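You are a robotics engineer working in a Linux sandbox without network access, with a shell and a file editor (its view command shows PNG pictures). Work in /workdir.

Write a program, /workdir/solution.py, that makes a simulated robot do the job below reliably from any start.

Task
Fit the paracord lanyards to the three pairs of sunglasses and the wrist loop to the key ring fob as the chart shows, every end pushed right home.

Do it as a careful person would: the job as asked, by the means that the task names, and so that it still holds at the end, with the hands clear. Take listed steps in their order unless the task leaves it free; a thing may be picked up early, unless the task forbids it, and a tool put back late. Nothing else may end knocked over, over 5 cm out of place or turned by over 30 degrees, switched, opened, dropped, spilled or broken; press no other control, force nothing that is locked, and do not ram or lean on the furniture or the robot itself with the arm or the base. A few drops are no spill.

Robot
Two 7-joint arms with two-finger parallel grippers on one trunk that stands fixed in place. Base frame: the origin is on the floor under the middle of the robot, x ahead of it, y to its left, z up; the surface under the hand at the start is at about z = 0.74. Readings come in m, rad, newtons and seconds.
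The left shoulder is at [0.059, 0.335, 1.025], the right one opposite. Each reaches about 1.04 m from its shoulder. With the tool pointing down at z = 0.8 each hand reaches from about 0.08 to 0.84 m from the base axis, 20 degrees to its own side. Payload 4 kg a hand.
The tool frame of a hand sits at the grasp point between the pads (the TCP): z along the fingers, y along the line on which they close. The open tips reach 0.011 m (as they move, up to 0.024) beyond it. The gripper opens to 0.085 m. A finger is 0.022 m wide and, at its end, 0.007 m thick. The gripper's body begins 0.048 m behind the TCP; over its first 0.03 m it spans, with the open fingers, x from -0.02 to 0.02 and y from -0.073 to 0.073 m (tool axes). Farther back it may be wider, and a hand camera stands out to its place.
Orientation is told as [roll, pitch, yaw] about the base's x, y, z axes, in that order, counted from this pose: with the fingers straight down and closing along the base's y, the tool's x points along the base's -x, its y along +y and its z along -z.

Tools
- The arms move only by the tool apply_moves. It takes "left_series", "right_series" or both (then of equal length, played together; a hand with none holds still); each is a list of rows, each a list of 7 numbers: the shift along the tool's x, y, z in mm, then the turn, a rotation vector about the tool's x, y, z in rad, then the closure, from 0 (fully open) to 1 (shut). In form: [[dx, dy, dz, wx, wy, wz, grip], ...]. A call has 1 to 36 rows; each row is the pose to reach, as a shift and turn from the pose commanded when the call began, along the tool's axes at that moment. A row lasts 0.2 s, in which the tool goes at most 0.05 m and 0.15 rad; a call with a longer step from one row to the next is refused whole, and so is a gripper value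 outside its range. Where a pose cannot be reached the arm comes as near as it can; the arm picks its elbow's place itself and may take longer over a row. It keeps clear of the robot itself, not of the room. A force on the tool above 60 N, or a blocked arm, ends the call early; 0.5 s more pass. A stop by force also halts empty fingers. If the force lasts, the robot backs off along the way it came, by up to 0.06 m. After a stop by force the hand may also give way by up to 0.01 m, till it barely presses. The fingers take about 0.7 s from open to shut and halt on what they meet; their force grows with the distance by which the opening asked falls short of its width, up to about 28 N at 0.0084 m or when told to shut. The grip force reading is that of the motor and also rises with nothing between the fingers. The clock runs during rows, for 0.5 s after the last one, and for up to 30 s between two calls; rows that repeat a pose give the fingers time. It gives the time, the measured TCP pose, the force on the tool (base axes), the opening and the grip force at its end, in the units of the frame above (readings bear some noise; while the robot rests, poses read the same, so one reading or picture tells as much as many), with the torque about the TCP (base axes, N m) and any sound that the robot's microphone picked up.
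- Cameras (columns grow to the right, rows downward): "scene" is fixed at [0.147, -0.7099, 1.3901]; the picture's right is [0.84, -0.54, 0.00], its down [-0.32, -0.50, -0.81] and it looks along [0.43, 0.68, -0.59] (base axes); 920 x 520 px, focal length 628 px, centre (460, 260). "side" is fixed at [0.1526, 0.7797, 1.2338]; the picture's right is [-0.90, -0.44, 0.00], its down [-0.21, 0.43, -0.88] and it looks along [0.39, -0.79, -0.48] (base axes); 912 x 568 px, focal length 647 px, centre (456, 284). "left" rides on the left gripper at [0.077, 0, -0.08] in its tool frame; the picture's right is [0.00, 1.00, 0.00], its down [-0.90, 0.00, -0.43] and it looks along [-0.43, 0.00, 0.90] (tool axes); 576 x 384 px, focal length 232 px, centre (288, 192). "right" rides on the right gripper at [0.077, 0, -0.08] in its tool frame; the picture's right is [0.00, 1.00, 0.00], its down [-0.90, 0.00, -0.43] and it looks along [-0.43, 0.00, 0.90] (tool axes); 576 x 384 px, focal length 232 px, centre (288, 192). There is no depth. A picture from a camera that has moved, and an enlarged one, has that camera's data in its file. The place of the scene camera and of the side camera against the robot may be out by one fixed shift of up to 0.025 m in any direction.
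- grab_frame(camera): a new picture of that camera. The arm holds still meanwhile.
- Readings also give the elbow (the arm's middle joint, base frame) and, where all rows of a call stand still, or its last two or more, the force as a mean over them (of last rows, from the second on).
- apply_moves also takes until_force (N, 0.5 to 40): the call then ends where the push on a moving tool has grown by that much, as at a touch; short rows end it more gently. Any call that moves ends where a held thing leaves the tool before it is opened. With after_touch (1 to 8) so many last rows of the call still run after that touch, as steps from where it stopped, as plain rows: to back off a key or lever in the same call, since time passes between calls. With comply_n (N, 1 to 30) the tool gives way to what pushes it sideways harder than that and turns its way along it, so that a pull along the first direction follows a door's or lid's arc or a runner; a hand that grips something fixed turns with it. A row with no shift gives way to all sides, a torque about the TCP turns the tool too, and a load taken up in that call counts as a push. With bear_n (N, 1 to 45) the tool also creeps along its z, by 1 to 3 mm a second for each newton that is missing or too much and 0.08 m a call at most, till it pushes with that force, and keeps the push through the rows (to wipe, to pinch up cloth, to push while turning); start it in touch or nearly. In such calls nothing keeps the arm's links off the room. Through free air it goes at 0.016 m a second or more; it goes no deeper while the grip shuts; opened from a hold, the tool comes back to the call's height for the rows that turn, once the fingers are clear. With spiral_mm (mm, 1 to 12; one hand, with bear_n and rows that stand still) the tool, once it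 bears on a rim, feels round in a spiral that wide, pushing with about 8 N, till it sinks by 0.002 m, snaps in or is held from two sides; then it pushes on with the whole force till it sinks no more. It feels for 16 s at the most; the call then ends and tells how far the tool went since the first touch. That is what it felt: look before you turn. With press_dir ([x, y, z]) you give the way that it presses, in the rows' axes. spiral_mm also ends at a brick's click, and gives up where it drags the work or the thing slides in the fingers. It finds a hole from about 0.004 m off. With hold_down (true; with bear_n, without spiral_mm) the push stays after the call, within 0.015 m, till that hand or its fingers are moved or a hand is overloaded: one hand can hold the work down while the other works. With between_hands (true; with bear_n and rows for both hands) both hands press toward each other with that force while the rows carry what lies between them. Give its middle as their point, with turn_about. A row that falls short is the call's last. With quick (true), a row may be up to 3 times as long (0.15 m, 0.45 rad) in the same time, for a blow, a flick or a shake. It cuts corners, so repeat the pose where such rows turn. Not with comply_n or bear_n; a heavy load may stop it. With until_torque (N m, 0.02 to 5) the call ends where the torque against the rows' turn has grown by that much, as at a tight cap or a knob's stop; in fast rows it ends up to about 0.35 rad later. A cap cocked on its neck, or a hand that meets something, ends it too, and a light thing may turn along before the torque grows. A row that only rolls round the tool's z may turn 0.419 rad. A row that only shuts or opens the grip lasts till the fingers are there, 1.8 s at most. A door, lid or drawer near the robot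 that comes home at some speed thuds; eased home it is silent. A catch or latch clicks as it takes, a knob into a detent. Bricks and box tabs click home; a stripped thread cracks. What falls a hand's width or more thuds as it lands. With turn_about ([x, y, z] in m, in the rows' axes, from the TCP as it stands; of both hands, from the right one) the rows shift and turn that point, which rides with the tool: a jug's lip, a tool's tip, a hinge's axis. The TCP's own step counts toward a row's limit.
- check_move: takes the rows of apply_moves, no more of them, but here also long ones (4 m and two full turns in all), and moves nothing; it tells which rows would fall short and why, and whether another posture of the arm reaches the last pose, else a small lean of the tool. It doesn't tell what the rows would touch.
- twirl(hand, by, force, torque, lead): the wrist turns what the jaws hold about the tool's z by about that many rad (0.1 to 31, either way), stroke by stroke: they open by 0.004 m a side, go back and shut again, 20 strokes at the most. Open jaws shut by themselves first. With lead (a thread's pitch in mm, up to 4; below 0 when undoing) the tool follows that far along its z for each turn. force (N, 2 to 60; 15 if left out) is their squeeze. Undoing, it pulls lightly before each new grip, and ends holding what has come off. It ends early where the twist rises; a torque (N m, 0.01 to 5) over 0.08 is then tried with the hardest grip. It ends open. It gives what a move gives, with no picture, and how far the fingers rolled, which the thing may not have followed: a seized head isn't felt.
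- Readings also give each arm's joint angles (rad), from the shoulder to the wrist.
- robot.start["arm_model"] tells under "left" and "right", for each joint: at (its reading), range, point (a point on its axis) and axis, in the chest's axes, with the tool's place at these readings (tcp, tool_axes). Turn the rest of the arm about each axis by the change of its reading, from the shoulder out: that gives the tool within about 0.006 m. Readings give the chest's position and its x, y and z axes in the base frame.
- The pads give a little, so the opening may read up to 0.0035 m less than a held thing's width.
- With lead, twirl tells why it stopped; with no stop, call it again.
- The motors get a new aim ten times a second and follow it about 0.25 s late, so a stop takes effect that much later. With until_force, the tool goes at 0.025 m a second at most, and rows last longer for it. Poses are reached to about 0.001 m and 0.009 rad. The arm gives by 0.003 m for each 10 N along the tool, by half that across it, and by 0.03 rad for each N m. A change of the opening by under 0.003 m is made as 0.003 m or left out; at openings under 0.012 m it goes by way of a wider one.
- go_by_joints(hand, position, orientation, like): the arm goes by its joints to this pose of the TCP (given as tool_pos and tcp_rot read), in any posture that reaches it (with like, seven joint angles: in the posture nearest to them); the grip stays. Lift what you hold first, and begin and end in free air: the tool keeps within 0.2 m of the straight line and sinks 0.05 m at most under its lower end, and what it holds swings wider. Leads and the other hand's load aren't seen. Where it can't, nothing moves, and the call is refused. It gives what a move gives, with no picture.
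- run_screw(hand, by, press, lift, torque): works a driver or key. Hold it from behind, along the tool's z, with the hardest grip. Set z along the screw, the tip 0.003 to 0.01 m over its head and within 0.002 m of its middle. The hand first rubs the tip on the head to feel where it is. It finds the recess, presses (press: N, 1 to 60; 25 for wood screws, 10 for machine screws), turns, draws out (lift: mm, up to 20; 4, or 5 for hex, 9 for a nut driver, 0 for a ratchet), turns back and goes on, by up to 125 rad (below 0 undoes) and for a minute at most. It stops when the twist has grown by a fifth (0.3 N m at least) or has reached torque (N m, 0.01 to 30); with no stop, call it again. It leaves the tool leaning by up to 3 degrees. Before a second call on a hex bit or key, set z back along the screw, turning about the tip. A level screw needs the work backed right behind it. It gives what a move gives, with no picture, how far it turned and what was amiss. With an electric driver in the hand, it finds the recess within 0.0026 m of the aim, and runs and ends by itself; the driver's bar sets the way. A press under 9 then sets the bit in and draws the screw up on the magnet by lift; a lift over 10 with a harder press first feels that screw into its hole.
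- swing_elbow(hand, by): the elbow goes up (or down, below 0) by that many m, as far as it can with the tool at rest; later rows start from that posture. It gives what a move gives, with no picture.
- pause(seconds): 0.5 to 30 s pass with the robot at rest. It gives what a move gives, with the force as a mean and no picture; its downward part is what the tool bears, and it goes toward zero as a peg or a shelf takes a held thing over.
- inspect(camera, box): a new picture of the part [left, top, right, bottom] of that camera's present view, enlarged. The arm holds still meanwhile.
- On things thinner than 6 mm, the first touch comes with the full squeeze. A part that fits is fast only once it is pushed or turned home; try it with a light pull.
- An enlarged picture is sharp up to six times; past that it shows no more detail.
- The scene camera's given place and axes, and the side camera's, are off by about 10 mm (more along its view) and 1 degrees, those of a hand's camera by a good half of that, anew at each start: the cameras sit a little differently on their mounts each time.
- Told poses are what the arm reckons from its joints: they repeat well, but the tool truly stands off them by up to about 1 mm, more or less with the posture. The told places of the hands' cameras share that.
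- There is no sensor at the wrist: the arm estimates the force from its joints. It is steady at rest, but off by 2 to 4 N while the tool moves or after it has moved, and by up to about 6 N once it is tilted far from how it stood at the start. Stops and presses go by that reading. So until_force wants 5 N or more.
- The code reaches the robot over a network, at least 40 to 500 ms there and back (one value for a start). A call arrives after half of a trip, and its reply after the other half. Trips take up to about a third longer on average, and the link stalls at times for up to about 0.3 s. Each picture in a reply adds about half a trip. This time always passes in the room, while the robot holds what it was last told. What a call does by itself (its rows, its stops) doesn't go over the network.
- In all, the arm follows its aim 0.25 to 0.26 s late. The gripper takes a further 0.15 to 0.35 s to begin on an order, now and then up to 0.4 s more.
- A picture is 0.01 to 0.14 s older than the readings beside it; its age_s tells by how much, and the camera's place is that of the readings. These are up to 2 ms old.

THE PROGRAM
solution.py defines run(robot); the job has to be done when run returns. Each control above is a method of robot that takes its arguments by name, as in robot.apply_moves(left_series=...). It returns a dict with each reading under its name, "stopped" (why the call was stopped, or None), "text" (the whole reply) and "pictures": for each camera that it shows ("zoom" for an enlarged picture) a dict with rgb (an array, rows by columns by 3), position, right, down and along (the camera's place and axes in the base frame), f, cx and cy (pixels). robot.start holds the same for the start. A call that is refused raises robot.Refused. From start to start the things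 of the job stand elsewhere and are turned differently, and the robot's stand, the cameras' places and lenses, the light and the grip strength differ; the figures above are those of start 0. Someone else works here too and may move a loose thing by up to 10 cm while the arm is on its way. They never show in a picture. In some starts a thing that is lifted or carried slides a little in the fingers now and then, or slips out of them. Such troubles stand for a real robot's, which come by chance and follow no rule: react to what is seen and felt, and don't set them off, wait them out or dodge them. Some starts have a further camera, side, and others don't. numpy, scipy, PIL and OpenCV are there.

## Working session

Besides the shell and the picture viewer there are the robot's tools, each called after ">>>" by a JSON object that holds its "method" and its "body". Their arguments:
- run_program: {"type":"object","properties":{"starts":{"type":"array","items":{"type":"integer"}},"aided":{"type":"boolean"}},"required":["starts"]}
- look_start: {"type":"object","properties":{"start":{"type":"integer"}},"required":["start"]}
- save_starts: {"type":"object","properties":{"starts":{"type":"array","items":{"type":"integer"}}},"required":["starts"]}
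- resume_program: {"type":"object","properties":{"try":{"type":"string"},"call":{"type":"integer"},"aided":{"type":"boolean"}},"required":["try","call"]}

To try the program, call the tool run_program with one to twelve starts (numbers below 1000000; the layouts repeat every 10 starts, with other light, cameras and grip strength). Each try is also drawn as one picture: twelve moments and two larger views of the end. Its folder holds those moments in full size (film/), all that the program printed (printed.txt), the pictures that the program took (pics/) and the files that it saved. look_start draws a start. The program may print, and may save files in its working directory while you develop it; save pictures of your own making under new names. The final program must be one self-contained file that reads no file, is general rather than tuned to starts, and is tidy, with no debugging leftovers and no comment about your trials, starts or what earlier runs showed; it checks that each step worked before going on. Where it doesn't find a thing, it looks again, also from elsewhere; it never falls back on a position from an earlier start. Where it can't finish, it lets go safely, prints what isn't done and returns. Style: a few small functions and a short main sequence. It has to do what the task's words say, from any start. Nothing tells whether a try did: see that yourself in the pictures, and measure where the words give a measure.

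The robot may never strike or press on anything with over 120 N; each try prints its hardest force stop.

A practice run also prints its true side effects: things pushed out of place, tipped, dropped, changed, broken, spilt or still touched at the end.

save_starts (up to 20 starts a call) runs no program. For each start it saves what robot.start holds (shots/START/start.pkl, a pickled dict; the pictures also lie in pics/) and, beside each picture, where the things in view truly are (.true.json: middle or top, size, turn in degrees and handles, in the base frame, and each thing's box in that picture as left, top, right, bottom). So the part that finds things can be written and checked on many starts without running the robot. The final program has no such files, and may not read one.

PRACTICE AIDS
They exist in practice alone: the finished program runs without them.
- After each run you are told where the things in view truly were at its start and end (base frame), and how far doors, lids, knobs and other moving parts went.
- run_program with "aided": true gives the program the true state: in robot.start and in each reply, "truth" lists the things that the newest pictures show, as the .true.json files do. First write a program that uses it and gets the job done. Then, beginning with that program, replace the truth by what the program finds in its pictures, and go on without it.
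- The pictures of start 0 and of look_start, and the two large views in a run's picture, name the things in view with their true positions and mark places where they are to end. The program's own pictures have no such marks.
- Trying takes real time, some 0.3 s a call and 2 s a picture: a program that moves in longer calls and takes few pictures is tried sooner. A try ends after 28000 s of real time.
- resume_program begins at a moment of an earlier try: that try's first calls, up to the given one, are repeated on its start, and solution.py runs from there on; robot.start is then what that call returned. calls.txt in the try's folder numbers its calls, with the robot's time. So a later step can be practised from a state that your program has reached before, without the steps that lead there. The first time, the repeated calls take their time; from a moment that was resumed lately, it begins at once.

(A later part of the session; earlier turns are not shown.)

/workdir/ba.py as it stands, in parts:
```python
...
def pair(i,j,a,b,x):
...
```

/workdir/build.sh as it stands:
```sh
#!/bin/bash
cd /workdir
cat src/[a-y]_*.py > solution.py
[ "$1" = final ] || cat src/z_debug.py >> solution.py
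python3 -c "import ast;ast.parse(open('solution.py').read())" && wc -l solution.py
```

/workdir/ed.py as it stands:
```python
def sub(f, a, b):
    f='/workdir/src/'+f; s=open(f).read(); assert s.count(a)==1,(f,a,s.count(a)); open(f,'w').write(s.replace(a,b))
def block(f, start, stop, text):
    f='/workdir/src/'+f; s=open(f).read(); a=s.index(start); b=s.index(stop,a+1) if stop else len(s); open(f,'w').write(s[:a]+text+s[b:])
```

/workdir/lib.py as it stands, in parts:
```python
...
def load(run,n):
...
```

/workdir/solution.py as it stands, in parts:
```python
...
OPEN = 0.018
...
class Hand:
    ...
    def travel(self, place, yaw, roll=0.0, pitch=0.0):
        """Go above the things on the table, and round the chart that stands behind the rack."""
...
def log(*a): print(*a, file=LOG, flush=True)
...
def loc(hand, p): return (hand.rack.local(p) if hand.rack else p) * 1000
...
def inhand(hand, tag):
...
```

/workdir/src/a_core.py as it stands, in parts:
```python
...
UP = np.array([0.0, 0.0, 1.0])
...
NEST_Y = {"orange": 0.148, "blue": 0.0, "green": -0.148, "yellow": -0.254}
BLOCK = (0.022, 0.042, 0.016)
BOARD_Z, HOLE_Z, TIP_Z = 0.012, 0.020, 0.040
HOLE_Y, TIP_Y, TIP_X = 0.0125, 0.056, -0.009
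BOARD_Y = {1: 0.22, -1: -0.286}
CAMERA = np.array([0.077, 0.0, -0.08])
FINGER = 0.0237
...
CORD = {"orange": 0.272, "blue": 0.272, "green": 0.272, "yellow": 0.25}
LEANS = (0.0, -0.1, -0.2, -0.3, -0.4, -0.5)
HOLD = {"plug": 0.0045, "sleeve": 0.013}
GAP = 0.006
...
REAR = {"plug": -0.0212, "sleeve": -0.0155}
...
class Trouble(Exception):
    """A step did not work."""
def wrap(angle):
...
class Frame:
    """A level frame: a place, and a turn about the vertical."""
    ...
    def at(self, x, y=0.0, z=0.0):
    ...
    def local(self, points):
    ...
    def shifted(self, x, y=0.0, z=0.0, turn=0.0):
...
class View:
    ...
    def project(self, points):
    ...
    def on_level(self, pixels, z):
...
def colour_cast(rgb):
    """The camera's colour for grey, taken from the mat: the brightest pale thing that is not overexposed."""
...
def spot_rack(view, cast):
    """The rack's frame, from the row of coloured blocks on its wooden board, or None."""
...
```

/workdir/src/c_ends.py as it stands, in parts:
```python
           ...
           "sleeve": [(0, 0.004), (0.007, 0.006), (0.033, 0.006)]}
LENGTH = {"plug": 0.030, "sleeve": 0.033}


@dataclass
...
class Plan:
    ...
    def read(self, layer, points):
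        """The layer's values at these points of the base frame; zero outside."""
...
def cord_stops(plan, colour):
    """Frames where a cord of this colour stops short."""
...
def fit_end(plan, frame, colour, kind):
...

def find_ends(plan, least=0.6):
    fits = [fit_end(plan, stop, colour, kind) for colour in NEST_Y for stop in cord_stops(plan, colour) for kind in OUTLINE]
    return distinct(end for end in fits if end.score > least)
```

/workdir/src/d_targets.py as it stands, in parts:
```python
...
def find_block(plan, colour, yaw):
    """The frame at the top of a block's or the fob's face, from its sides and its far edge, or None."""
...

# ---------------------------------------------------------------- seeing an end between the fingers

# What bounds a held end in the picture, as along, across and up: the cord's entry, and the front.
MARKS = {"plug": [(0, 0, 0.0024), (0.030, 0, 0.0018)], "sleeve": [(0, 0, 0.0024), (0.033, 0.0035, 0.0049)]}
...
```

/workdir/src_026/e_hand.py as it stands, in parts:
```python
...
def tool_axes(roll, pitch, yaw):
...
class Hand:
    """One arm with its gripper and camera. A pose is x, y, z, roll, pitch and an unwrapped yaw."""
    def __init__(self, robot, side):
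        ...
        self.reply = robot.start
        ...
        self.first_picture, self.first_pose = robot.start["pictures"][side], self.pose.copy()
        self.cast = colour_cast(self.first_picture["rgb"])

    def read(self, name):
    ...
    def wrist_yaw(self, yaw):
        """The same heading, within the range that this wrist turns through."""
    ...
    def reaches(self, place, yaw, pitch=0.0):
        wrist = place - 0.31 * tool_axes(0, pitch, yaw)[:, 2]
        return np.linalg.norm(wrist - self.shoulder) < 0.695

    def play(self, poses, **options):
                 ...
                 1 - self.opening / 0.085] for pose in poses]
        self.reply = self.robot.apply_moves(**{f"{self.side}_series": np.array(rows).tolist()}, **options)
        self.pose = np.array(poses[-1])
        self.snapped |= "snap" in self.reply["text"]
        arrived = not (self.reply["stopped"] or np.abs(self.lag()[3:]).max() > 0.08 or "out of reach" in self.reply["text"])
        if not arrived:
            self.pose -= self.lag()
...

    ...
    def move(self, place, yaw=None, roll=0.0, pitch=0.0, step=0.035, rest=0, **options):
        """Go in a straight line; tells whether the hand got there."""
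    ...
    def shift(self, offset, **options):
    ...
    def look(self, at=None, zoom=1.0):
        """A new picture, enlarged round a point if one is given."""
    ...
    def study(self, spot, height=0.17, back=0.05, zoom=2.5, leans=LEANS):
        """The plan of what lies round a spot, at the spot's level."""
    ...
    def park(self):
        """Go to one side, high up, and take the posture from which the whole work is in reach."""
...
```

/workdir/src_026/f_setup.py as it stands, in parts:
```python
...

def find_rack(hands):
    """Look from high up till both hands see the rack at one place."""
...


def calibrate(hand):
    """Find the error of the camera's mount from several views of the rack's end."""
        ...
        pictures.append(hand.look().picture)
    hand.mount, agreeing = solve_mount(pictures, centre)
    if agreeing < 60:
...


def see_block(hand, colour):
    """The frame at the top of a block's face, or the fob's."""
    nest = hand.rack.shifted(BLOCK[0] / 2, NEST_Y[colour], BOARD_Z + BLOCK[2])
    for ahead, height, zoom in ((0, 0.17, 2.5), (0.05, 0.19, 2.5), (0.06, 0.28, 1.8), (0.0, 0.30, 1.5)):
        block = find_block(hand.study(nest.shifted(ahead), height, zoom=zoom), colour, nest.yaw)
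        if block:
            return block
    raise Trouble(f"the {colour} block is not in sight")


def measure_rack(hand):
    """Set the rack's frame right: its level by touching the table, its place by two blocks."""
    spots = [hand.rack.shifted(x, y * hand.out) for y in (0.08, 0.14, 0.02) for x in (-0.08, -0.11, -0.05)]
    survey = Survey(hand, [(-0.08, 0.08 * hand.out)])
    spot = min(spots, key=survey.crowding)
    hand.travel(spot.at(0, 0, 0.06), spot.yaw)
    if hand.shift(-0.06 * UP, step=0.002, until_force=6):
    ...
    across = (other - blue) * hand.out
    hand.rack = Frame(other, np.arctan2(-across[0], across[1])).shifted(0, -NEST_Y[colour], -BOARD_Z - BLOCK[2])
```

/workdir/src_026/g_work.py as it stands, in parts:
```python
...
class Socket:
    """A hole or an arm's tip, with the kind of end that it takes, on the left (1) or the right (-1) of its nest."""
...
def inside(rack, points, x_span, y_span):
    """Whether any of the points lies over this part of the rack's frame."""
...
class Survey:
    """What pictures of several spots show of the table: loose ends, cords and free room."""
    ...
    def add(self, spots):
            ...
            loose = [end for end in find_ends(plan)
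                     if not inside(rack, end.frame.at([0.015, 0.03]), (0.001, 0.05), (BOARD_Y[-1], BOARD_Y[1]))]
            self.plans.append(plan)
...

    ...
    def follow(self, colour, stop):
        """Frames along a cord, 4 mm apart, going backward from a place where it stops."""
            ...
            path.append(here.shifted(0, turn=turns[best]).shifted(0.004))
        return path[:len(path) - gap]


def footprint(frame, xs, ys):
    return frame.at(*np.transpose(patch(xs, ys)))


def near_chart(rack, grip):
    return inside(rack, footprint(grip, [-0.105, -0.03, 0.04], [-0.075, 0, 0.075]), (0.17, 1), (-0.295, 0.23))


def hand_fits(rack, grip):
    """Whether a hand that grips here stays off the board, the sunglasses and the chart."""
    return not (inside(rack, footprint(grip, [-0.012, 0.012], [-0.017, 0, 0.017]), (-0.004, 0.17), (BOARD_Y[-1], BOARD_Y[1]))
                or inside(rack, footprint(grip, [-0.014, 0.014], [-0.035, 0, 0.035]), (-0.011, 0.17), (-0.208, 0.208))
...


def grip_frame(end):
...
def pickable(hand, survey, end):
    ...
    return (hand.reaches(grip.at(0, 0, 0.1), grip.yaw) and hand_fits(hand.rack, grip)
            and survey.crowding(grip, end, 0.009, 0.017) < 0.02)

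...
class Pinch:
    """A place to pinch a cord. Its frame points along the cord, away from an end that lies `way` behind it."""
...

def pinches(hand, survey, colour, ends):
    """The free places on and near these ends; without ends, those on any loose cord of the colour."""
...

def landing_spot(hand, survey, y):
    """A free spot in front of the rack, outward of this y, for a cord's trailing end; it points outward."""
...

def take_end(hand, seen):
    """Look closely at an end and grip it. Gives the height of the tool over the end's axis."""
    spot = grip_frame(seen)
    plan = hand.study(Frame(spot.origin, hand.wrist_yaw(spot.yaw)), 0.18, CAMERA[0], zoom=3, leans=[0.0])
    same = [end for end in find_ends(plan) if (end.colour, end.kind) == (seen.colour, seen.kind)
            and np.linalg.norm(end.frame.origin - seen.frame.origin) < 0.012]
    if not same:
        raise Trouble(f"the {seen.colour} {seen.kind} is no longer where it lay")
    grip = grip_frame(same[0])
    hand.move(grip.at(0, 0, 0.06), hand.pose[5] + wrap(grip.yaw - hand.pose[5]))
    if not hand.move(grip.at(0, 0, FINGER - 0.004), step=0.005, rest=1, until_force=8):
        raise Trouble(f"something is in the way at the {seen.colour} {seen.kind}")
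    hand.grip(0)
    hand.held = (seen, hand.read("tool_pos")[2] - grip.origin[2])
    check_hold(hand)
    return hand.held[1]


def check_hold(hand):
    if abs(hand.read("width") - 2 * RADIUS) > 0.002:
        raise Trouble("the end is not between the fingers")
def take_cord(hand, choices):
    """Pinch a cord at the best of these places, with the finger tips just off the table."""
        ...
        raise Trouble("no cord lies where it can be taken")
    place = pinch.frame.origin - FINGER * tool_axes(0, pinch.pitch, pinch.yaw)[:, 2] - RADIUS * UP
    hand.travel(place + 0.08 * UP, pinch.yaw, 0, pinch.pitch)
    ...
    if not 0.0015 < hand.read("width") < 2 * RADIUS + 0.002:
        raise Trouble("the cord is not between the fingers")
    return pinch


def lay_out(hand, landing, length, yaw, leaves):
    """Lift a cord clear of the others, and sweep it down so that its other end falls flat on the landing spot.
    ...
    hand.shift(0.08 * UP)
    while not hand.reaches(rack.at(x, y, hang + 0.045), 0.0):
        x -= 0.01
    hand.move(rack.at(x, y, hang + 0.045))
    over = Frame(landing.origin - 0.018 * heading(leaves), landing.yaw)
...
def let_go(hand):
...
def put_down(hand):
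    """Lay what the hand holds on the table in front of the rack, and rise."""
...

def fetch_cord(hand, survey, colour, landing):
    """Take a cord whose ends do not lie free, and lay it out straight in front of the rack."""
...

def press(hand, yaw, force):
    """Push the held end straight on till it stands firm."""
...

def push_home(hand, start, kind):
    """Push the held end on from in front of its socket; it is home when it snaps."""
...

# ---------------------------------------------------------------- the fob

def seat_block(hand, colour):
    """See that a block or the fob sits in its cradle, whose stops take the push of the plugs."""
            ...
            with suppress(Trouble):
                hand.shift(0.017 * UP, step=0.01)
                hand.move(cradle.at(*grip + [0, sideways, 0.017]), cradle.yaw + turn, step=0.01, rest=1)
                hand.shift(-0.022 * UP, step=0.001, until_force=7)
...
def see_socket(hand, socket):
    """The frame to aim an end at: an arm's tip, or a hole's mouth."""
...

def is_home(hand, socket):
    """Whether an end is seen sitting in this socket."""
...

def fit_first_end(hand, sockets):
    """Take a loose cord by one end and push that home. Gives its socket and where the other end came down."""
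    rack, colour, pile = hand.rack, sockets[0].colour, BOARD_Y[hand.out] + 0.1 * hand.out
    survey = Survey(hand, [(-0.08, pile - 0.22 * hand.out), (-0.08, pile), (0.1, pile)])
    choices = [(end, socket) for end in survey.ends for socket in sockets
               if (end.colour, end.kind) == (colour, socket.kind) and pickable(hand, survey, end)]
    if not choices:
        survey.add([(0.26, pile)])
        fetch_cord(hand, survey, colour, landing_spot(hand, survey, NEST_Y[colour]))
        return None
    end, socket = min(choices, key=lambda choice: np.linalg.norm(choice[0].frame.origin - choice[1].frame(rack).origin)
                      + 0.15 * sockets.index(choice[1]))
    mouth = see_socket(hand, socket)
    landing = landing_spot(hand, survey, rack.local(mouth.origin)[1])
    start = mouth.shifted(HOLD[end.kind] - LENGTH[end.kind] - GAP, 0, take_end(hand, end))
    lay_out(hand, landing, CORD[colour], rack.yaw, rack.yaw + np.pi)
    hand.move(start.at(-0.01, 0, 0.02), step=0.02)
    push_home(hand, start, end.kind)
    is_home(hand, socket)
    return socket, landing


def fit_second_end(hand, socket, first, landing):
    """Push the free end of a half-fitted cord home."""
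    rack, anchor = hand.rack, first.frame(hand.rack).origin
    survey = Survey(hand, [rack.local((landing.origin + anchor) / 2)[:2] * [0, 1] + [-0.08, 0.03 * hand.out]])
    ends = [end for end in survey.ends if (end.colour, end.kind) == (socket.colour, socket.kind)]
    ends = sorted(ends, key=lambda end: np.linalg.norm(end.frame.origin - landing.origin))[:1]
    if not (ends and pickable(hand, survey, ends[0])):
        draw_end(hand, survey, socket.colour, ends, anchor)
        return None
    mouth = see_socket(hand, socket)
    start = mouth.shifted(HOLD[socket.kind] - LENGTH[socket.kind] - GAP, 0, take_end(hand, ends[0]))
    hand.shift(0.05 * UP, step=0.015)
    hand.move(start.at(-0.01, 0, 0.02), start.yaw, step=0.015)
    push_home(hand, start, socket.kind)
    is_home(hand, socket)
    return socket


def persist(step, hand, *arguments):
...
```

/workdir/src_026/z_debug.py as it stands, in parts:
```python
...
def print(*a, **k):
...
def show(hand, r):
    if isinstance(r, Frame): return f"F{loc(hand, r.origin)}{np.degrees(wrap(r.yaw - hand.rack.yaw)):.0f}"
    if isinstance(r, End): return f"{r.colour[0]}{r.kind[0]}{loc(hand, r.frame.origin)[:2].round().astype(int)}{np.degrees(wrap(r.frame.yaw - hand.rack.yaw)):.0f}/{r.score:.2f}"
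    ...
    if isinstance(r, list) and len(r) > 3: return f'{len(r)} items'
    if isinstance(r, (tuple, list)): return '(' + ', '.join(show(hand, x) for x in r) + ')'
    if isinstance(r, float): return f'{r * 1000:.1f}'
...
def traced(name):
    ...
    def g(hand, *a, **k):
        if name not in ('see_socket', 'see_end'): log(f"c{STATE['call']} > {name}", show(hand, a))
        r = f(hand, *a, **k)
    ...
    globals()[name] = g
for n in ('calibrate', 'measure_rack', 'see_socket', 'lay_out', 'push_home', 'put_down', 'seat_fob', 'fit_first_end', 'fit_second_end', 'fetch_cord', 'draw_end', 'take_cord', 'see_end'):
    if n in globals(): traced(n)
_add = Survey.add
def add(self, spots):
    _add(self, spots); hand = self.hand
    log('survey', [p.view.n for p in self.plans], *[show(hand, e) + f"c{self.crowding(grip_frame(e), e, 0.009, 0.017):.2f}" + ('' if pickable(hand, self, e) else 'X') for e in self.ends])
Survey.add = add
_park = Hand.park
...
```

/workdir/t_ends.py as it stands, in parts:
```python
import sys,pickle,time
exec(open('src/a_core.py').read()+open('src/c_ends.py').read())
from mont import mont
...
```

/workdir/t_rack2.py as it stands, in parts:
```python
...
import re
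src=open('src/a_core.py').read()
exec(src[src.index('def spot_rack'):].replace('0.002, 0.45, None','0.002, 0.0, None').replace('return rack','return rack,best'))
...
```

View /workdir/v/m.png

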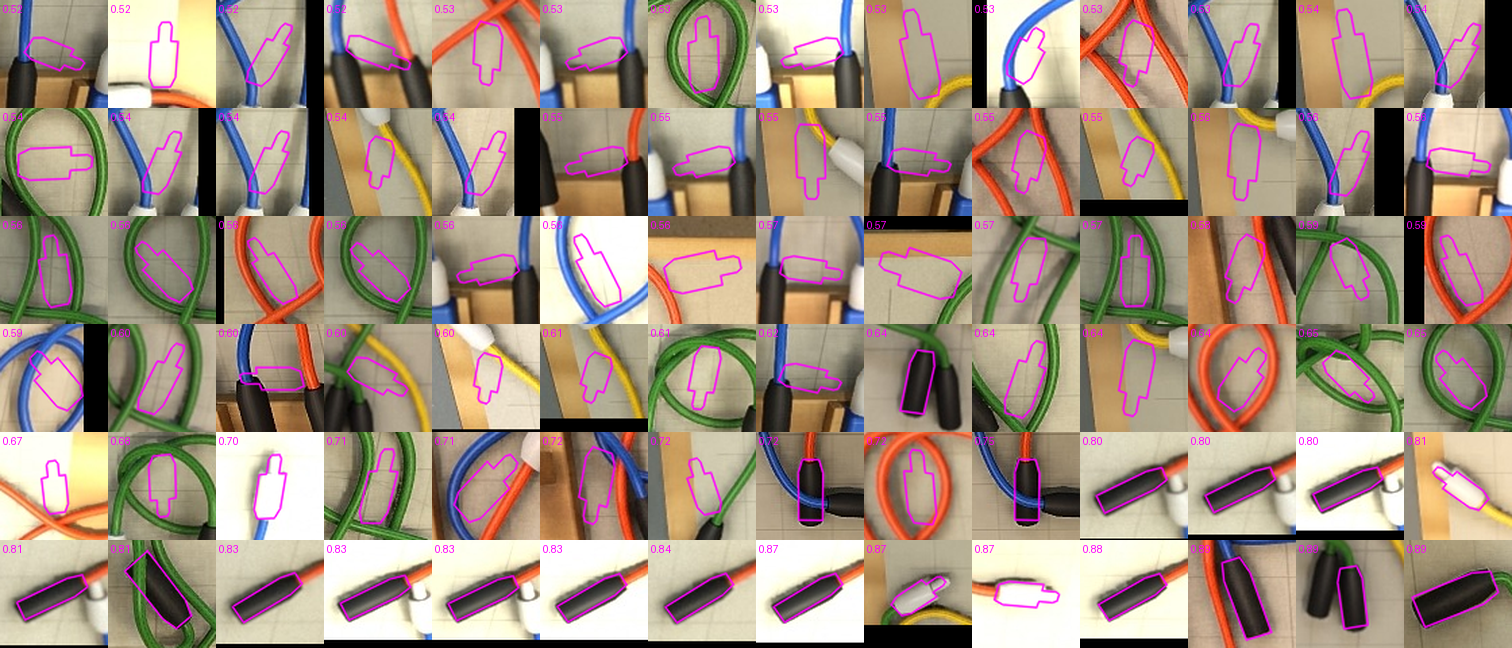

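```bash
cd /workdir; grep -h "^mount" runs/02[56]*/log.txt | awk 'NR%2==0' | sed 's/.*rack//' | tr '\n' ' ' | cut -c1-900; cat > e1.py <<'E'
from ed import *
# ---- ends
sub('c_ends.py','LENGTH = {"plug": 0.030, "sleeve": 0.033}\n','LENGTH = {"plug": 0.030, "sleeve": 0.033}\nLEAST_SCORE = {"plug": 0.76, "sleeve": 0.6}\n')
sub('c_ends.py','def find_ends(plan, least=0.6):','def find_ends(plan):')
sub('c_ends.py','if end.score > least)','if end.score > LEAST_SCORE[end.kind])')
block('d_targets.py','\n\n# ---------------------------------------------------------------- seeing an end',None,'')
# ---- hand
sub('e_hand.py','''        self.cast = colour_cast(self.first_picture["rgb"])
''','''        self.cast = np.ones(3, np.float32)
        self.fitted, self.failed = [], []
''')
sub('e_hand.py','''        wrist = place - 0.31 * tool_axes(0, pitch, yaw)[:, 2]
        return np.linalg.norm(wrist - self.shoulder) < 0.695
''','''        to_wrist = place - 0.31 * tool_axes(0, pitch, yaw)[:, 2] - self.shoulder
        return np.linalg.norm(to_wrist) < 0.695 and np.linalg.norm(to_wrist[:2]) > 0.245

    def failed_near(self, frame, distance):
        """Whether a grip has already failed this near a frame."""
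        return any(np.linalg.norm(frame.origin - place) < distance for place in self.failed)
''')
sub('e_hand.py','''        self.reply = self.robot.apply_moves(**{f"{self.side}_series": np.array(rows).tolist()}, **options)
''','''        try:
            self.reply = self.robot.apply_moves(**{f"{self.side}_series": np.array(rows).tolist()}, **options)
        except self.robot.Refused as refusal:
            raise Trouble(f"a move was refused: {refusal}") from None
''')
# ---- setup
block('f_setup.py','def find_rack','def calibrate','''def find_rack(hand):
    """Look from high up till two pictures show the rack at one place."""
    found = []
    for x, y in ((0.48, 0.05), (0.55, 0.12), (0.62, 0.05), (0.58, 0.22), (0.42, 0.18)):
        hand.move(np.array([x, y * hand.out, 1.08]), 0.0, rest=1)
        view = hand.look()
        hand.cast = colour_cast(view.rgb)
        rack = spot_rack(view, hand.cast)
        if rack and any(np.linalg.norm(rack.origin - other.origin) < 0.03 for other in found if other):
            return rack
        found.append(rack)
    raise Trouble("the rack is not in sight")


''')
sub('f_setup.py','''    hand.mount, agreeing =''','''    hand.cast = colour_cast(pictures[0]["rgb"])
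    hand.mount, agreeing =''')
block('f_setup.py','def see_block','def measure_rack','''def see_block(hand, colour):
    """The frame at the top of a block's face, or the fob's. Where it is not in its nest, a wider look finds it."""
    spot = nest = hand.rack.shifted(BLOCK[0] / 2, NEST_Y[colour], BOARD_Z + BLOCK[2])
    for x, y in ((0.03, 0), (-0.05, 0), (0.06, 0.05), (0, -0.05), (0, 0.05)):
        block = find_block(hand.study(spot), colour, nest.yaw)
        if block:
            return block
        rough = find_block(hand.study(nest.shifted(x, y * hand.out), 0.28, zoom=1.8), colour, nest.yaw)
        if rough:
            middle = rough.at([BLOCK[0] / 2])
            on_board = inside(hand.rack, middle, BOARD_X, (BOARD_Y[-1], BOARD_Y[1]))
            spot = Frame(middle[0], nest.yaw).shifted(0, 0, 0 if on_board else -BOARD_Z)
    raise Trouble(f"the {colour} block is not in sight")


''')
sub('f_setup.py','''    hand.rack = Frame(other,''','''    if abs(np.linalg.norm(across) - abs(NEST_Y[colour])) > 0.004:
        raise Trouble("the blocks do not stand as they should")
    hand.rack = Frame(other,''')
open('/workdir/src/f_setup.py','a').write('''

def get_ready(hand):
    hand.rack = find_rack(hand)
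    calibrate(hand)
    measure_rack(hand)
    return True
''')
sub('a_core.py','BOARD_Y = {1: 0.22, -1: -0.286}','BOARD_X, BOARD_Y = (-0.004, 0.17), {1: 0.22, -1: -0.286}')
# ---- work
g='g_work.py'
sub(g,'''if not inside(rack, end.frame.at([0.015, 0.03]), (0.001, 0.05), (BOARD_Y[-1], BOARD_Y[1]))]''','''if not inside(rack, end.frame.at([0, 0.015, 0.03]), (-0.003, 0.05), (BOARD_Y[-1], BOARD_Y[1]))]''')
sub(g,'''        return path[:len(path) - gap]
''','''        return path[:len(path) - gap]

    def paths(self, colour):
        """The cords of this colour, followed from wherever they stop short of a fitted end."""
        stops = [stop for plan in self.plans for stop in cord_stops(plan, colour)]
        return [self.follow(colour, stop) for stop in stops if self.gap([stop], self.hand.fitted) > 0.015]

    def gap(self, path, sockets):
        """How near a path comes to the ends in these sockets, as the pictures show them."""
        rears = [socket.frame(self.hand.rack).at(REAR[socket.kind]) for socket in sockets]
        seen = [plan.view.on_level(plan.view.project(rear), plan.corner[2]) for plan in self.plans for rear in rears]
        return min((np.linalg.norm(frame.origin - place) for frame in path for place in seen), default=np.inf)
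''')
sub(g,'''(-0.004, 0.17), (BOARD_Y[-1], BOARD_Y[1]))''','''BOARD_X, (BOARD_Y[-1], BOARD_Y[1]))''')
sub(g,'''            and survey.crowding(grip, end, 0.009, 0.017) < 0.02)''','''            and survey.crowding(grip, end, 0.009, 0.017) < 0.02 and not hand.failed_near(grip, 0.005))''')
block(g,'def pinches','def landing_spot','''def pinches(hand, survey, ends, paths):
    """The free places on these ends and along these paths."""
    places = [(end.frame.shifted(x, turn=np.pi), -x, end) for end in ends for x in (0.012, 0.018, 0.024)]
    for path in paths:
        for k in range(4, min(len(path) - 3, 36)):
            chord = path[k + 3].origin - path[k - 3].origin
            places.append((Frame(path[k].origin, np.arctan2(chord[1], chord[0])), 0.004 * k, None))
    for frame, way, end in places:
        crowding = survey.crowding(frame, end, 0.009 if end else 0.006, 0.018)
        for yaw in (frame.yaw, frame.yaw + np.pi):
            leans = [pitch for pitch in LEANS if hand.reaches(frame.at(0, 0, 0.1), yaw, pitch)]
            if leans and crowding < 0.1 and hand_fits(hand.rack, Frame(frame.origin, yaw)):
                cost = 5 * crowding + survey.crowding(frame, end, 0.018, 0.03) / 5 + way - leans[0] / 2
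                cost += abs(hand.rack.local(frame.origin)[0]) / 3 + hand.failed_near(frame, 0.015)
                yield Pinch(frame, way, hand.wrist_yaw(yaw), leans[0], cost)


''')
block(g,'def take_end','def check_hold','''def take_end(hand, seen):
    """Look closely at an end and grip it. Gives the height of the tool over the end's axis."""
    spot = grip_frame(seen)
    hand.failed.append(spot.origin)
    plan = hand.study(Frame(spot.origin, hand.wrist_yaw(spot.yaw)), 0.18, CAMERA[0], zoom=3, leans=[0.0])
    end = fit_end(plan, seen.frame, seen.colour, seen.kind)
    if end.score < 0.65:
        raise Trouble(f"the {seen.colour} {seen.kind} is no longer where it lay")
    grip = grip_frame(end)
    hand.move(grip.at(0, 0, 0.06), hand.pose[5] + wrap(grip.yaw - hand.pose[5]))
    if not hand.move(grip.at(0, 0, FINGER - 0.004), step=0.005, rest=1, until_force=8):
        raise Trouble(f"something is in the way at the {seen.colour} {seen.kind}")
    hand.grip(0)
    hand.held = (seen, hand.read("tool_pos")[2] - grip.origin[2])
    check_hold(hand)
    hand.failed.pop()
    return hand.held[1]


''')
sub(g,'''    place = pinch.frame.origin - FINGER''','''    hand.failed.append(pinch.frame.origin)
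    place = pinch.frame.origin - FINGER''')
sub(g,'''        raise Trouble("the cord is not between the fingers")
''','''        raise Trouble("the cord is not between the fingers")
    hand.failed.pop()
''')
sub(g,'''    while not hand.reaches(rack.at(x, y, hang + 0.045), 0.0):
        x -= 0.01
''','''    x = next((near for near in x - np.arange(0, 0.3, 0.01) if hand.reaches(rack.at(near, y, hang + 0.045), 0.0)), x)
''')
block(g,'def fetch_cord','def press','''def fetch_cord(hand, survey, colour):
    """Take a loose cord whose ends do not lie free, and lay it out straight in front of the rack."""
    ends = [end for end in survey.ends if end.colour == colour]
    fitted = [socket for socket in hand.fitted if socket.colour == colour]

    def places(ends, paths):
        return [*pinches(hand, survey, ends, [path for path in paths if survey.gap(path, fitted) > 0.025])]

    pinch = take_cord(hand, places(ends, [survey.follow(colour, end.frame) for end in ends]) or places([], survey.paths(colour)))
    landing = landing_spot(hand, survey, NEST_Y[colour])
    yaw = hand.wrist_yaw(landing.yaw + pinch.yaw - pinch.frame.yaw)
    lay_out(hand, landing, CORD[colour] - pinch.way, yaw, landing.yaw)
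    put_down(hand)


def draw_end(hand, survey, paths, anchor):
    """Draw the free end of a half-fitted cord along after the cord, to where there is room round it."""
    def goal(pinch):
        return Frame(pinch.frame.at(pinch.way + 0.015), pinch.yaw)

    def helps(pinch):
        slackens = np.linalg.norm(goal(pinch).origin - anchor) < np.linalg.norm(pinch.frame.origin - anchor)
        return slackens and hand_fits(hand.rack, goal(pinch)) and hand.reaches(goal(pinch).origin, pinch.yaw, pinch.pitch)

    pinch = take_cord(hand, filter(helps, pinches(hand, survey, [], paths)))
    hand.shift(0.012 * UP)
    hand.shift(goal(pinch).origin - pinch.frame.origin, step=0.01)
    let_go(hand)


''')
sub(g,'''                hand.shift(0.017 * UP, step=0.01)
''','''                hand.shift((0.017 - cradle.local(block.origin)[2]) * UP, step=0.01)
''')
block(g,'def is_home',None,'''def fit_first_end(hand, sockets):
    """Take a loose cord by one end and push that home in one of its two sockets. Gives that socket."""
    rack, colour, pile = hand.rack, sockets[0].colour, BOARD_Y[hand.out] + 0.1 * hand.out
    survey = Survey(hand, [(-0.08, pile - 0.22 * hand.out), (-0.08, pile), (0.1, pile)])
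    choices = [(end, socket) for end in survey.ends for socket in sockets
               if (end.colour, end.kind) == (colour, socket.kind) and pickable(hand, survey, end)]
    if not choices:
        survey.add([(0.26, pile)])
        fetch_cord(hand, survey, colour)
        return None
    end, socket = min(choices, key=lambda choice: np.linalg.norm(choice[0].frame.origin - choice[1].frame(rack).origin)
                      + 0.15 * sockets.index(choice[1]))
    mouth = see_socket(hand, socket)
    landing = landing_spot(hand, survey, rack.local(mouth.origin)[1])
    start = mouth.shifted(HOLD[end.kind] - LENGTH[end.kind] - GAP, 0, take_end(hand, end))
    lay_out(hand, landing, CORD[colour], rack.yaw, rack.yaw + np.pi)
    hand.move(start.at(-0.01, 0, 0.02), step=0.02)
    push_home(hand, start, socket)
    return socket


def find_free_end(hand, socket, first):
    """Look for the end whose cord leads to the first socket. Gives the survey, and that end or None."""
    survey, y = Survey(hand, []), hand.rack.local(first.frame(hand.rack).origin)[1]
    last_cord = socket.colour == "yellow" or socket.side == hand.out
    for x, outward in ((-0.08, 0.115), (-0.08, 0.22), (-0.08, -0.05), (0.04, 0.17)):
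        survey.add([(x, y + outward * hand.out)])
        gaps = [(survey.gap(survey.follow(end.colour, end.frame), [first]), end) for end in survey.ends
                if (end.colour, end.kind) == (socket.colour, socket.kind)]
        gap, end = min(gaps, key=lambda pair: pair[0], default=(np.inf, None))
        if end and (gap < 0.06 or last_cord):
            return survey, end
    return survey, None


def fit_second_end(hand, socket, first):
    """Push the free end of a half-fitted cord home."""
    survey, end = find_free_end(hand, socket, first)
    if not (end and pickable(hand, survey, end)):
        paths = [path for path in survey.paths(socket.colour) if survey.gap(path, [first]) < 0.06]
        best = [survey.follow(end.colour, end.frame)] if end else sorted(paths, key=len)[-1:]
        draw_end(hand, survey, best, first.frame(hand.rack).origin)
        return None
    mouth = see_socket(hand, socket)
    start = mouth.shifted(HOLD[socket.kind] - LENGTH[socket.kind] - GAP, 0, take_end(hand, end))
    hand.shift(0.05 * UP, step=0.015)
    hand.move(start.at(-0.01, 0, 0.02), start.yaw, step=0.015)
    push_home(hand, start, socket)
    return socket


def persist(step, hand, *arguments):
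    """Repeat a step till it gives its result, letting go safely after each failure."""
    for _ in range(8):
        try:
            result = step(hand, *arguments)
            if result:
                return result
        except Trouble as trouble:
            print(f"{hand.side} hand: {trouble}")
            with suppress(Trouble):
                put_down(hand)
            let_go(hand)
            hand.park()
    raise Trouble("too many tries")


def cords_of(hand, colour):
    """The two sockets of each cord of this colour, from the middle of the rack outward."""
    inner, outer = -hand.out, hand.out
    if colour == "yellow":
        return [[Socket(colour, "plug", inner), Socket(colour, "plug", outer)]]
    return [[Socket(colour, "sleeve", inner), Socket(colour, "plug", inner)],
            [Socket(colour, "plug", outer), Socket(colour, "sleeve", outer)]]


def fit_cords(hand, colour):
    for sockets in cords_of(hand, colour):
        first = persist(fit_first_end, hand, sockets)
        persist(fit_second_end, hand, sockets[1 - sockets.index(first)], first)


def run(robot):
    work = {Hand(robot, "left"): ("blue", "orange"), Hand(robot, "right"): ("green", "yellow")}
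    for hand in work:
        hand.park()
    for hand, colours in work.items():
        with suppress(Trouble):
            persist(get_ready, hand)
            if "yellow" in colours:
                with suppress(Trouble):
                    seat_block(hand, "yellow")
            for colour in colours:
                with suppress(Trouble):
                    fit_cords(hand, colour)
        hand.park()
    left_over = [str(socket) for hand, colours in work.items() for colour in colours
                 for sockets in cords_of(hand, colour) for socket in sockets if socket not in hand.fitted]
    print("Not fitted: " + ", ".join(left_over) if left_over else "All ends are home.")
''')
block(g,'def push_home','# ---------------------------------------------------------------- the fob','''def push_home(hand, start, socket):
    """Push the held end on from in front of its socket; it is home when it snaps."""
    if not hand.move(start.origin, start.yaw, step=0.005, rest=1, until_force=8):
        raise Trouble(f"something is in the way of the {socket}")
    check_hold(hand)
    hand.snapped = False
    (push_plug if socket.kind == "plug" else push_sleeve)(hand, start)
    if not hand.snapped:
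        raise Trouble(f"the {socket} did not snap home")
    hand.fitted.append(socket)
    let_go(hand)


''')
sub('z_debug.py',"'take_cord', 'see_end')","'take_cord', 'see_block', 'find_rack')")
sub('z_debug.py',"('see_socket', 'see_end')","('see_socket', 'see_block', 'find_rack')")
sub('z_debug.py',"""    if isinstance(r, Frame): return""","""    if isinstance(r, Frame) and not hand.rack: return f'{r.origin*1000} {np.degrees(r.yaw):.1f}'
    if isinstance(r, Frame): return""")
sub('z_debug.py',"    _add(self, spots); hand = self.hand\n","    _add(self, spots); hand = self.hand\n    if not spots: return\n")
sub('z_debug.py',"""    if isinstance(r, (tuple, list)):""","""    if isinstance(r, list) and r and isinstance(r[0], list): return 'paths'
    if isinstance(r, (tuple, list)):""")
E
python3 e1.py; ./build.sh; python3 -m pyflakes solution.py 2>&1 | head
```

```text
 [475.1  14.2 740.3] -0.12562792412733478  [475.3  12.3 740. ] -0.12541319653302527  [526.1 -86.5 740.9] -0.1837676288692627  [524.5 -87.3 740.3] 0.06005182264091888  [425.8  62.3 740.5] -0.0499527851740182  [425.5  62.  740.5] 0.13968660825340373  [625.3 -37.7 740.5] -0.11928915423802962  [627.1 -37.2 740.1] -0.3832919890999409  [627.2 113.1 740.2] -0.025727968290516098  [625.8 112.7 740.4] 0.2377325043209482  [524.5 -36.8 740.2] -0.18796651734464584  [525.1 -37.7 740.4] -0.16090096271071577  [625.5 113.2 740.7] -0.23862631683508326  [624.1 112.1 740.5] 0.28110899991355615  [424.9  62.8 740.5] -0.08690543999992081  [425.5  62.7 740.7] -0.11063518880553368  [625.6 -36.5 740.5] -0.29112657155006827  [625.1 -36.4 740.4] -0.005685363355038945  [575.7  63.7 740.4] -0.11152611173652761  [574.   63.5 740.3] 0.02987067390055429 
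1122 solution.py
python3.13: No module named pyflakes
```

```bash
cd /workdir; cat > e1.py <<'E'
from ed import *
block('g_work.py','def fetch_cord','    landing = landing_spot(hand, survey, NEST_Y','''def fetch_cord(hand, survey, colour):
    """Take a loose cord whose ends do not lie free, and lay it out straight in front of the rack."""
    def beyond_fitted(pinch):
        return survey.gap([pinch.frame], [socket for socket in hand.fitted if socket.colour == colour]) > 0.6 * CORD[colour]

    ends = [end for end in survey.ends if end.colour == colour]
    by_ends = pinches(hand, survey, ends, [survey.follow(colour, end.frame) for end in ends])
    pinch = take_cord(hand, [pinch for pinch in by_ends if pinch.way < 0.06 or beyond_fitted(pinch)]
                      or filter(beyond_fitted, pinches(hand, survey, [], survey.paths(colour))))
''')
E
python3 e1.py; grep -n "^mount\|> fit_\|< fit_\|survey" runs/026_start35/log.txt | head -16 | cut -c1-170; sed -n '66,74p;126,132p' runs/026_start35/calls.txt | cut -c1-120;  grep -n "^mount" runs/026_start35/log.txt; python3 -c "
import pickle;M=pickle.load(open('runs/026_start35/meta.pkl','rb'));print(M[sorted(M)[5]][1:])"
```

```text
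2:mount [ 1.7  3.3  1.1  5.7 -0.2  6.1] rack [623.7 -37.1 740. ] 1.0
4:survey [23]
6:mount [ 1.7  3.3  1.1  5.7 -0.2  6.1] rack [625.6 -36.5 740.5] -0.29112657155006827
7:c30 > fit_first_end ((right blue sleeve, right blue plug))
8:survey [32, 34, 37] op[-75 373]-176/1.00c0.00 bp[-88 248]176/1.00c0.00 bp[-61 280]-178/1.00c0.00 op[ 11 338]170/1.00c0.00 bs[180 229]-5/0.97c0.00X os[193 387]4/0.96c0.0
17:c68 < fit_first_end (right blue plug, F[-75.  157.5   0. ]90)
18:c68 > fit_second_end (right blue sleeve, right blue plug, F[-75.  157.5   0. ]90)
19:survey [70] bs[-75 141]86/0.97c0.00
26:c88 < fit_second_end right blue sleeve
27:c88 > fit_first_end ((left blue plug, left blue sleeve))
28:survey [90, 92, 95] op[-75 373]-177/1.00c0.00 bp[-60 280]-178/1.00c0.00 op[ 11 337]170/1.00c0.00 os[192 388]3/0.96c0.00X
37:c126 < fit_first_end (left blue plug, F[-75. 182.   0.]90)
38:c126 > fit_second_end (left blue sleeve, left blue plug, F[-75. 182.   0.]90)
39:survey [128] bs[-73 169]87/0.96c0.00
46:c146 < fit_second_end left blue sleeve
47:c146 > fit_first_end ((right orange sleeve, right orange plug))
66 112.5 s apply_moves
67 113.7 s apply_moves
68 113.8 s inspect
69 116.3 s apply_moves
70 116.5 s inspect
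71 118.9 s apply_moves
72 119.1 s inspect
73 122.5 s apply_moves
74 122.7 s inspect
126 207.3 s inspect
127 209.0 s apply_moves
128 209.2 s inspect
129 211.3 s apply_moves
130 211.5 s inspect
131 215.0 s apply_moves
132 215.1 s inspect
2:mount [ 1.7  3.3  1.1  5.7 -0.2  6.1] rack [623.7 -37.1 740. ] 1.0
6:mount [ 1.7  3.3  1.1  5.7 -0.2  6.1] rack [625.6 -36.5 740.5] -0.29112657155006827
88:mount [-1.9  4.7  6.8 -3.2  1.1 -3. ] rack [617. -36. 740.] 0.0
92:mount [-1.9  4.7  6.8 -3.2  1.1 -3. ] rack [625.1 -36.4 740.4] -0.005685363355038945
(array([ 0.00173053,  0.00327369,  0.0011378 ,  0.00571979, -0.00019196,
        0.00608438]), array([1.0904255 , 1.0366492 , 0.86885244], dtype=float32), np.float64(0.7464999999999999), (array([ 0.62556483, -0.03653837,  0.7405    ]), np.float64(-0.005081117213591543)))
```

```bash
cd /workdir; cat > x.py <<'E'

def run(robot):
    h = Hand.__new__(Hand); h.robot, h.side, h.out = robot, 'left', 1
    S = pickle.load(open('/workdir/x_start.pkl', 'rb')) if False else None
    h.shoulder = np.array(robot.start["chest position"]) + [0.059, 0.335, 0]
    h.reply = robot.apply_moves(left_series=[[0,0,0,0,0,0,1-OPEN/0.085]])
    h.pose = np.array([*h.read("tool_pos"), *h.read("tcp_rot")]); h.opening, h.snapped = OPEN, False
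    h.mount = np.array([ 0.00173053,  0.00327369,  0.0011378 ,  0.00571979, -0.00019196, 0.00608438]); h.cast = np.float32([1.11,1.04,0.85])
    h.rack = Frame(np.array([0.62556483, -0.03653837,  0.7405]), -0.00508); h.fitted, h.failed = [], []
    h.first_picture, h.first_pose = robot.grab_frame(camera='left')['pictures']['left'], h.pose.copy()
    def snap(tag, end):
        z = h.place[2]; h.move(np.r_[h.place[:2], 0.7405 + 0.05]); h.held = (end, FINGER - 0.004); inhand(h, tag)
    for kind, spot in (('sleeve', (-0.08, 0.15)), ('plug', (-0.08, 0.28))):
        for pitch, dz in ((0, 0), (0.28, 0.0), (-0.2, 0.0)):
            s = Survey(h, [spot]); end = min((e for e in s.ends if e.kind == kind), key=lambda e: np.linalg.norm(e.frame.origin - h.rack.at(*spot)))
            g = grip_frame(end); yaw = h.wrist_yaw(g.yaw)
            place = g.origin - (FINGER - 0.004 + 0.008 * abs(pitch)) * tool_axes(0, pitch, yaw)[:, 2]
            h.travel(place + 0.05 * UP, yaw, 0, pitch); h.move(place, yaw, 0, pitch, step=0.005, rest=1, until_force=8); h.grip(0)
            log('GRIP', kind, pitch, loc(h, h.read('tool_pos')))
            h.shift(0.02 * UP); h.move(g.at(0, 0, 0.04), yaw); snap(f'{kind}{pitch}a', end)
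            h.move(g.at(0, 0, FINGER), step=0.01)
            for k in range(8):
                h.shift(-0.0015 * UP, rest=2); log('  z', f"{loc(h, h.read('tool_pos'))[2] - FINGER * 1000:.2f} cmd {loc(h, h.place)[2] - FINGER * 1000:.1f} F", h.read('force'), h.read('ft_torque') * 1000)
                if h.read('force')[2] > 15: break
            snap(f'{kind}{pitch}b', end)
            h.move(g.at(0, 0, FINGER - 0.0045), step=0.005, until_force=8); let_go(h)
E
./build.sh; cat x.py >> solution.py
```

```text
1122 solution.py
```

>>> {"method": "resume_program", "body": {"try": "026_start35", "call": 68}}

```text
start 35: the program ran to its end; ended at 318 s after 147 calls; force stops 0; side effects: none; picture: runs/029_start35/film.png
truly, at the start (base frame, m): orange lanyard cord middle [0.685, 0.345, 0.743]; orange cord sleeve middle [0.836, 0.35, 0.746], turned -87.0 degrees; orange cord plug middle [0.537, 0.335, 0.746], turned -87.0 degrees; orange lanyard cord middle [0.768, 0.278, 0.743]; orange cord plug middle [0.621, 0.303, 0.746], turned -100.0 degrees; orange cord sleeve middle [0.916, 0.25, 0.746], turned -100.0 degrees; blue lanyard cord middle [0.699, 0.242, 0.743]; blue cord sleeve middle [0.85, 0.243, 0.746], turned -90.0 degrees; blue cord plug middle [0.55, 0.244, 0.746], turned -90.0 degrees; blue lanyard cord middle [0.672, 0.202, 0.743]; blue cord plug middle [0.524, 0.213, 0.746], turned -94.0 degrees; blue cord sleeve middle [0.822, 0.19, 0.746], turned -94.0 degrees; green lanyard cord middle [0.84, -0.351, 0.744]; green cord sleeve middle [0.883, -0.44, 0.746], turned -107.0 degrees; green cord plug middle [0.932, -0.297, 0.746], turned 84.0 degrees; green lanyard cord middle [0.691, -0.366, 0.743]
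truly, at the end (base frame, m): orange lanyard cord middle [0.685, 0.345, 0.743]; orange cord sleeve middle [0.836, 0.35, 0.746], turned -87.0 degrees; orange cord plug middle [0.537, 0.335, 0.746], turned -87.0 degrees; orange lanyard cord middle [0.768, 0.278, 0.743]; orange cord plug middle [0.621, 0.303, 0.746], turned -100.0 degrees; orange cord sleeve middle [0.916, 0.25, 0.746], turned -100.0 degrees; blue lanyard cord middle [0.697, 0.243, 0.743]; blue cord sleeve middle [0.847, 0.243, 0.746], turned -89.0 degrees; blue cord plug middle [0.549, 0.245, 0.746], turned -89.0 degrees; blue lanyard cord middle [0.538, -0.002, 0.745]; blue cord plug middle [0.621, -0.049, 0.76], turned 90.0 degrees; blue cord sleeve middle [0.55, 0.121, 0.746], turned -20.0 degrees; green lanyard cord middle [0.84, -0.351, 0.744]; green cord sleeve middle [0.883, -0.44, 0.746], turned -107.0 degrees; green cord plug middle [0.932, -0.297, 0.746], turned 84.0 degrees; green lanyard cord middle [0.691, -0.366, 0.743]
```

```bash
cd /workdir; cut -c1-130 runs/029_start35/log.txt | grep -v "^   c"; python3 mont.py v/m.png 6 0.45 runs/029_start35/h*.jpg
```

```text
survey [2] bp[-61 280]179/1.00c0.00 bs[-75 140]86/0.97c0.00
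GRIP sleeve 0 [-74.5 152.2  25.3]
  z 3.90 cmd 4.5 F [ 0.9 -1.7  1. ] [230.  40.  20.]
  z 2.80 cmd 3.0 F [ 0.8 -2.2  1.3] [270.  50.  10.]
  z 1.00 cmd 1.5 F [ 1.5 -1.6  1.2] [210. 100.  80.]
  z 1.00 cmd 0.0 F [ 1.1 -1.3  3.4] [230. 110.  80.]
  z 0.90 cmd -1.5 F [ 0.1 -0.8  6.9] [240. 130.  80.]
  z 1.00 cmd -3.0 F [-0.2 -0.6  8.7] [250. 140.  80.]
  z 0.90 cmd -4.5 F [-0.1 -1.  11.5] [250. 130.  90.]
  z 0.90 cmd -6.0 F [-0.6 -0.8 13.3] [270. 140. 100.]
survey [26] bp[-61 280]179/1.00c0.00 bs[-76 140]86/0.96c0.00
GRIP sleeve 0.28 [-74.8 158.5  26.4]
  z 5.00 cmd 4.5 F [ 0.8 -0.4  2. ] [ 30.  10. 120.]
  z 5.00 cmd 3.0 F [1.1 0.  4. ] [ 20. -20. 130.]
  z 4.90 cmd 1.5 F [-0.9  0.5  7.8] [  0.  40. 110.]
  z 5.10 cmd 0.0 F [-0.1  0.7  9.1] [-10.  30. 120.]
  z 5.00 cmd -1.5 F [-0.8  0.3 12.3] [-60.  50. 110.]
  z 4.90 cmd -3.0 F [-1.2  0.6 13.9] [-60.  70. 100.]
  z 4.50 cmd -4.5 F [-1.9  0.9 15.6] [-30. 100. 110.]
survey [49] bp[-61 280]179/1.00c0.00 bs[-76 143]86/0.96c0.00
GRIP sleeve -0.2 [-76.3 151.7  27. ]
  z 6.90 cmd 4.5 F [-1.3  0.2  6.4] [ 230. -230.   90.]
  z 6.90 cmd 3.0 F [-1.6  0.3  8.1] [ 260. -220.  100.]
  z 7.00 cmd 1.5 F [-1.6 -0.1 11. ] [ 300. -230.  100.]
  z 7.00 cmd 0.0 F [-1.7  0.  12.6] [ 330. -220.  100.]
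  z 6.80 cmd -1.5 F [-2.1  0.1 14.2] [ 360. -230.  110.]
  z 6.40 cmd -3.0 F [-1.8  0.1 16.1] [ 400. -230.  110.]
survey [71] op[-76 373]-176/1.00c0.00 bp[-61 280]-180/1.00c0.00 op[ 10 338]171/1.00c0.00 bs[-77 140]87/0.96c0.00
GRIP plug 0 [-66.3 280.7  25.8]
  z 4.50 cmd 4.5 F [ 0.6 -1.9 -1.2] [ 230. -100.  170.]
  z 3.50 cmd 3.0 F [ 1.  -2.2 -0.6] [350.  10. 140.]
  z 2.10 cmd 1.5 F [ 0.6 -1.9  1.4] [420.  90. 180.]
  z 2.00 cmd 0.0 F [ 0.2 -1.8  3.6] [420. 150. 190.]
  z 2.00 cmd -1.5 F [-0.2 -1.6  5.5] [430. 190. 180.]
  z 2.00 cmd -3.0 F [ 0.1 -1.4  8.7] [430. 210. 180.]
  z 1.70 cmd -4.5 F [-0.5 -1.2 10.5] [440. 250. 190.]
  z 1.70 cmd -6.0 F [-1.5 -1.  14.1] [450. 290. 180.]
survey [97] op[-76 373]-177/1.00c0.00 op[ 10 338]171/1.00c0.00 bp[-61 281]-179/1.00c0.00 bs[-77 140]87/0.96c0.00
GRIP plug 0.28 [-71.6 281.   27.1]
  z 4.10 cmd 4.5 F [ 2.3 -0.5 -0.8] [100. 170.  50.]
  z 4.10 cmd 3.0 F [ 2.1 -0.5  1.6] [100. 180.  60.]
  z 4.00 cmd 1.5 F [ 1.  -0.3  5.3] [110. 210.  40.]
  z 4.00 cmd 0.0 F [ 0.5 -0.1  7.2] [120. 230.  40.]
  z 3.90 cmd -1.5 F [0. 0. 9.] [110. 240.  40.]
  z 3.90 cmd -3.0 F [ 0.2  0.3 12.2] [110. 270.  40.]
  z 3.90 cmd -4.5 F [-0.1 -0.6 13.8] [100. 270.  50.]
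  z 3.60 cmd -6.0 F [-1.2 -0.3 17.4] [100. 290.  50.]
survey [123] op[-75 373]-176/1.00c0.00 op[ 10 338]170/1.00c0.00 bp[-62 282]-178/1.00c0.00 bs[-77 140]88/0.97c0.00
GRIP plug -0.2 [-61.7 281.4  26.9]
  z 6.80 cmd 4.5 F [-0.4 -0.4  3.7] [110. -30.  50.]
  z 6.70 cmd 3.0 F [-1.1 -0.2  7.3] [110.  40.  50.]
  z 6.70 cmd 1.5 F [-0.4 -0.1  8.7] [120.  30.  40.]
  z 6.40 cmd 0.0 F [-0.9  0.1 11.7] [130. 120.  40.]
  z 5.50 cmd -1.5 F [-0.3 -1.  11.3] [ 80.  60. 110.]
  z 4.50 cmd -3.0 F [ 0.5 -0.7 11.3] [40. 90. 80.]
  z 4.00 cmd -4.5 F [-0.6 -0.4 14.6] [ 50. 110.  90.]
  z 4.10 cmd -6.0 F [-0.2 -0.1 16.3] [ 50. 120.  90.]
```

View /workdir/v/m.png

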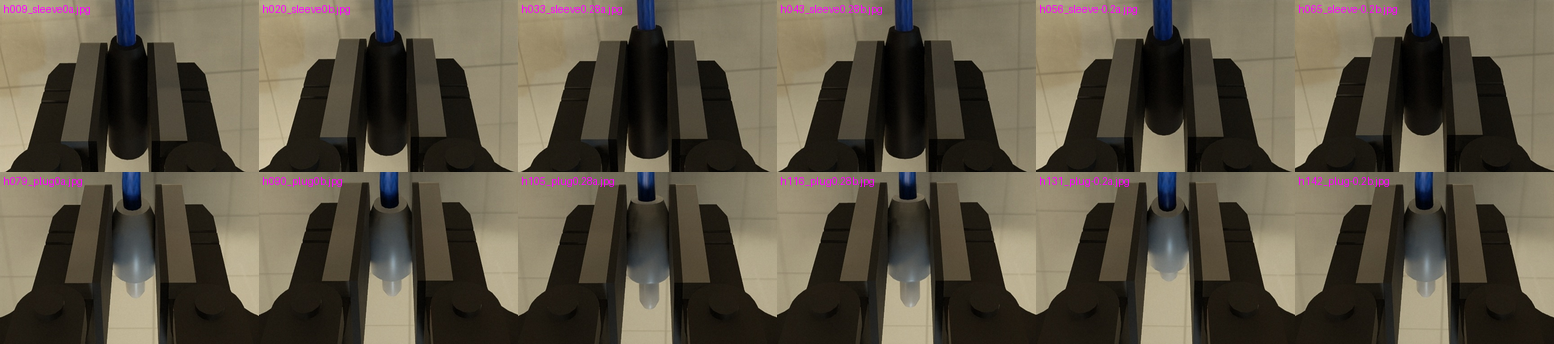

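```bash
cd /workdir; ./build.sh
```

```text
1122 solution.py
```

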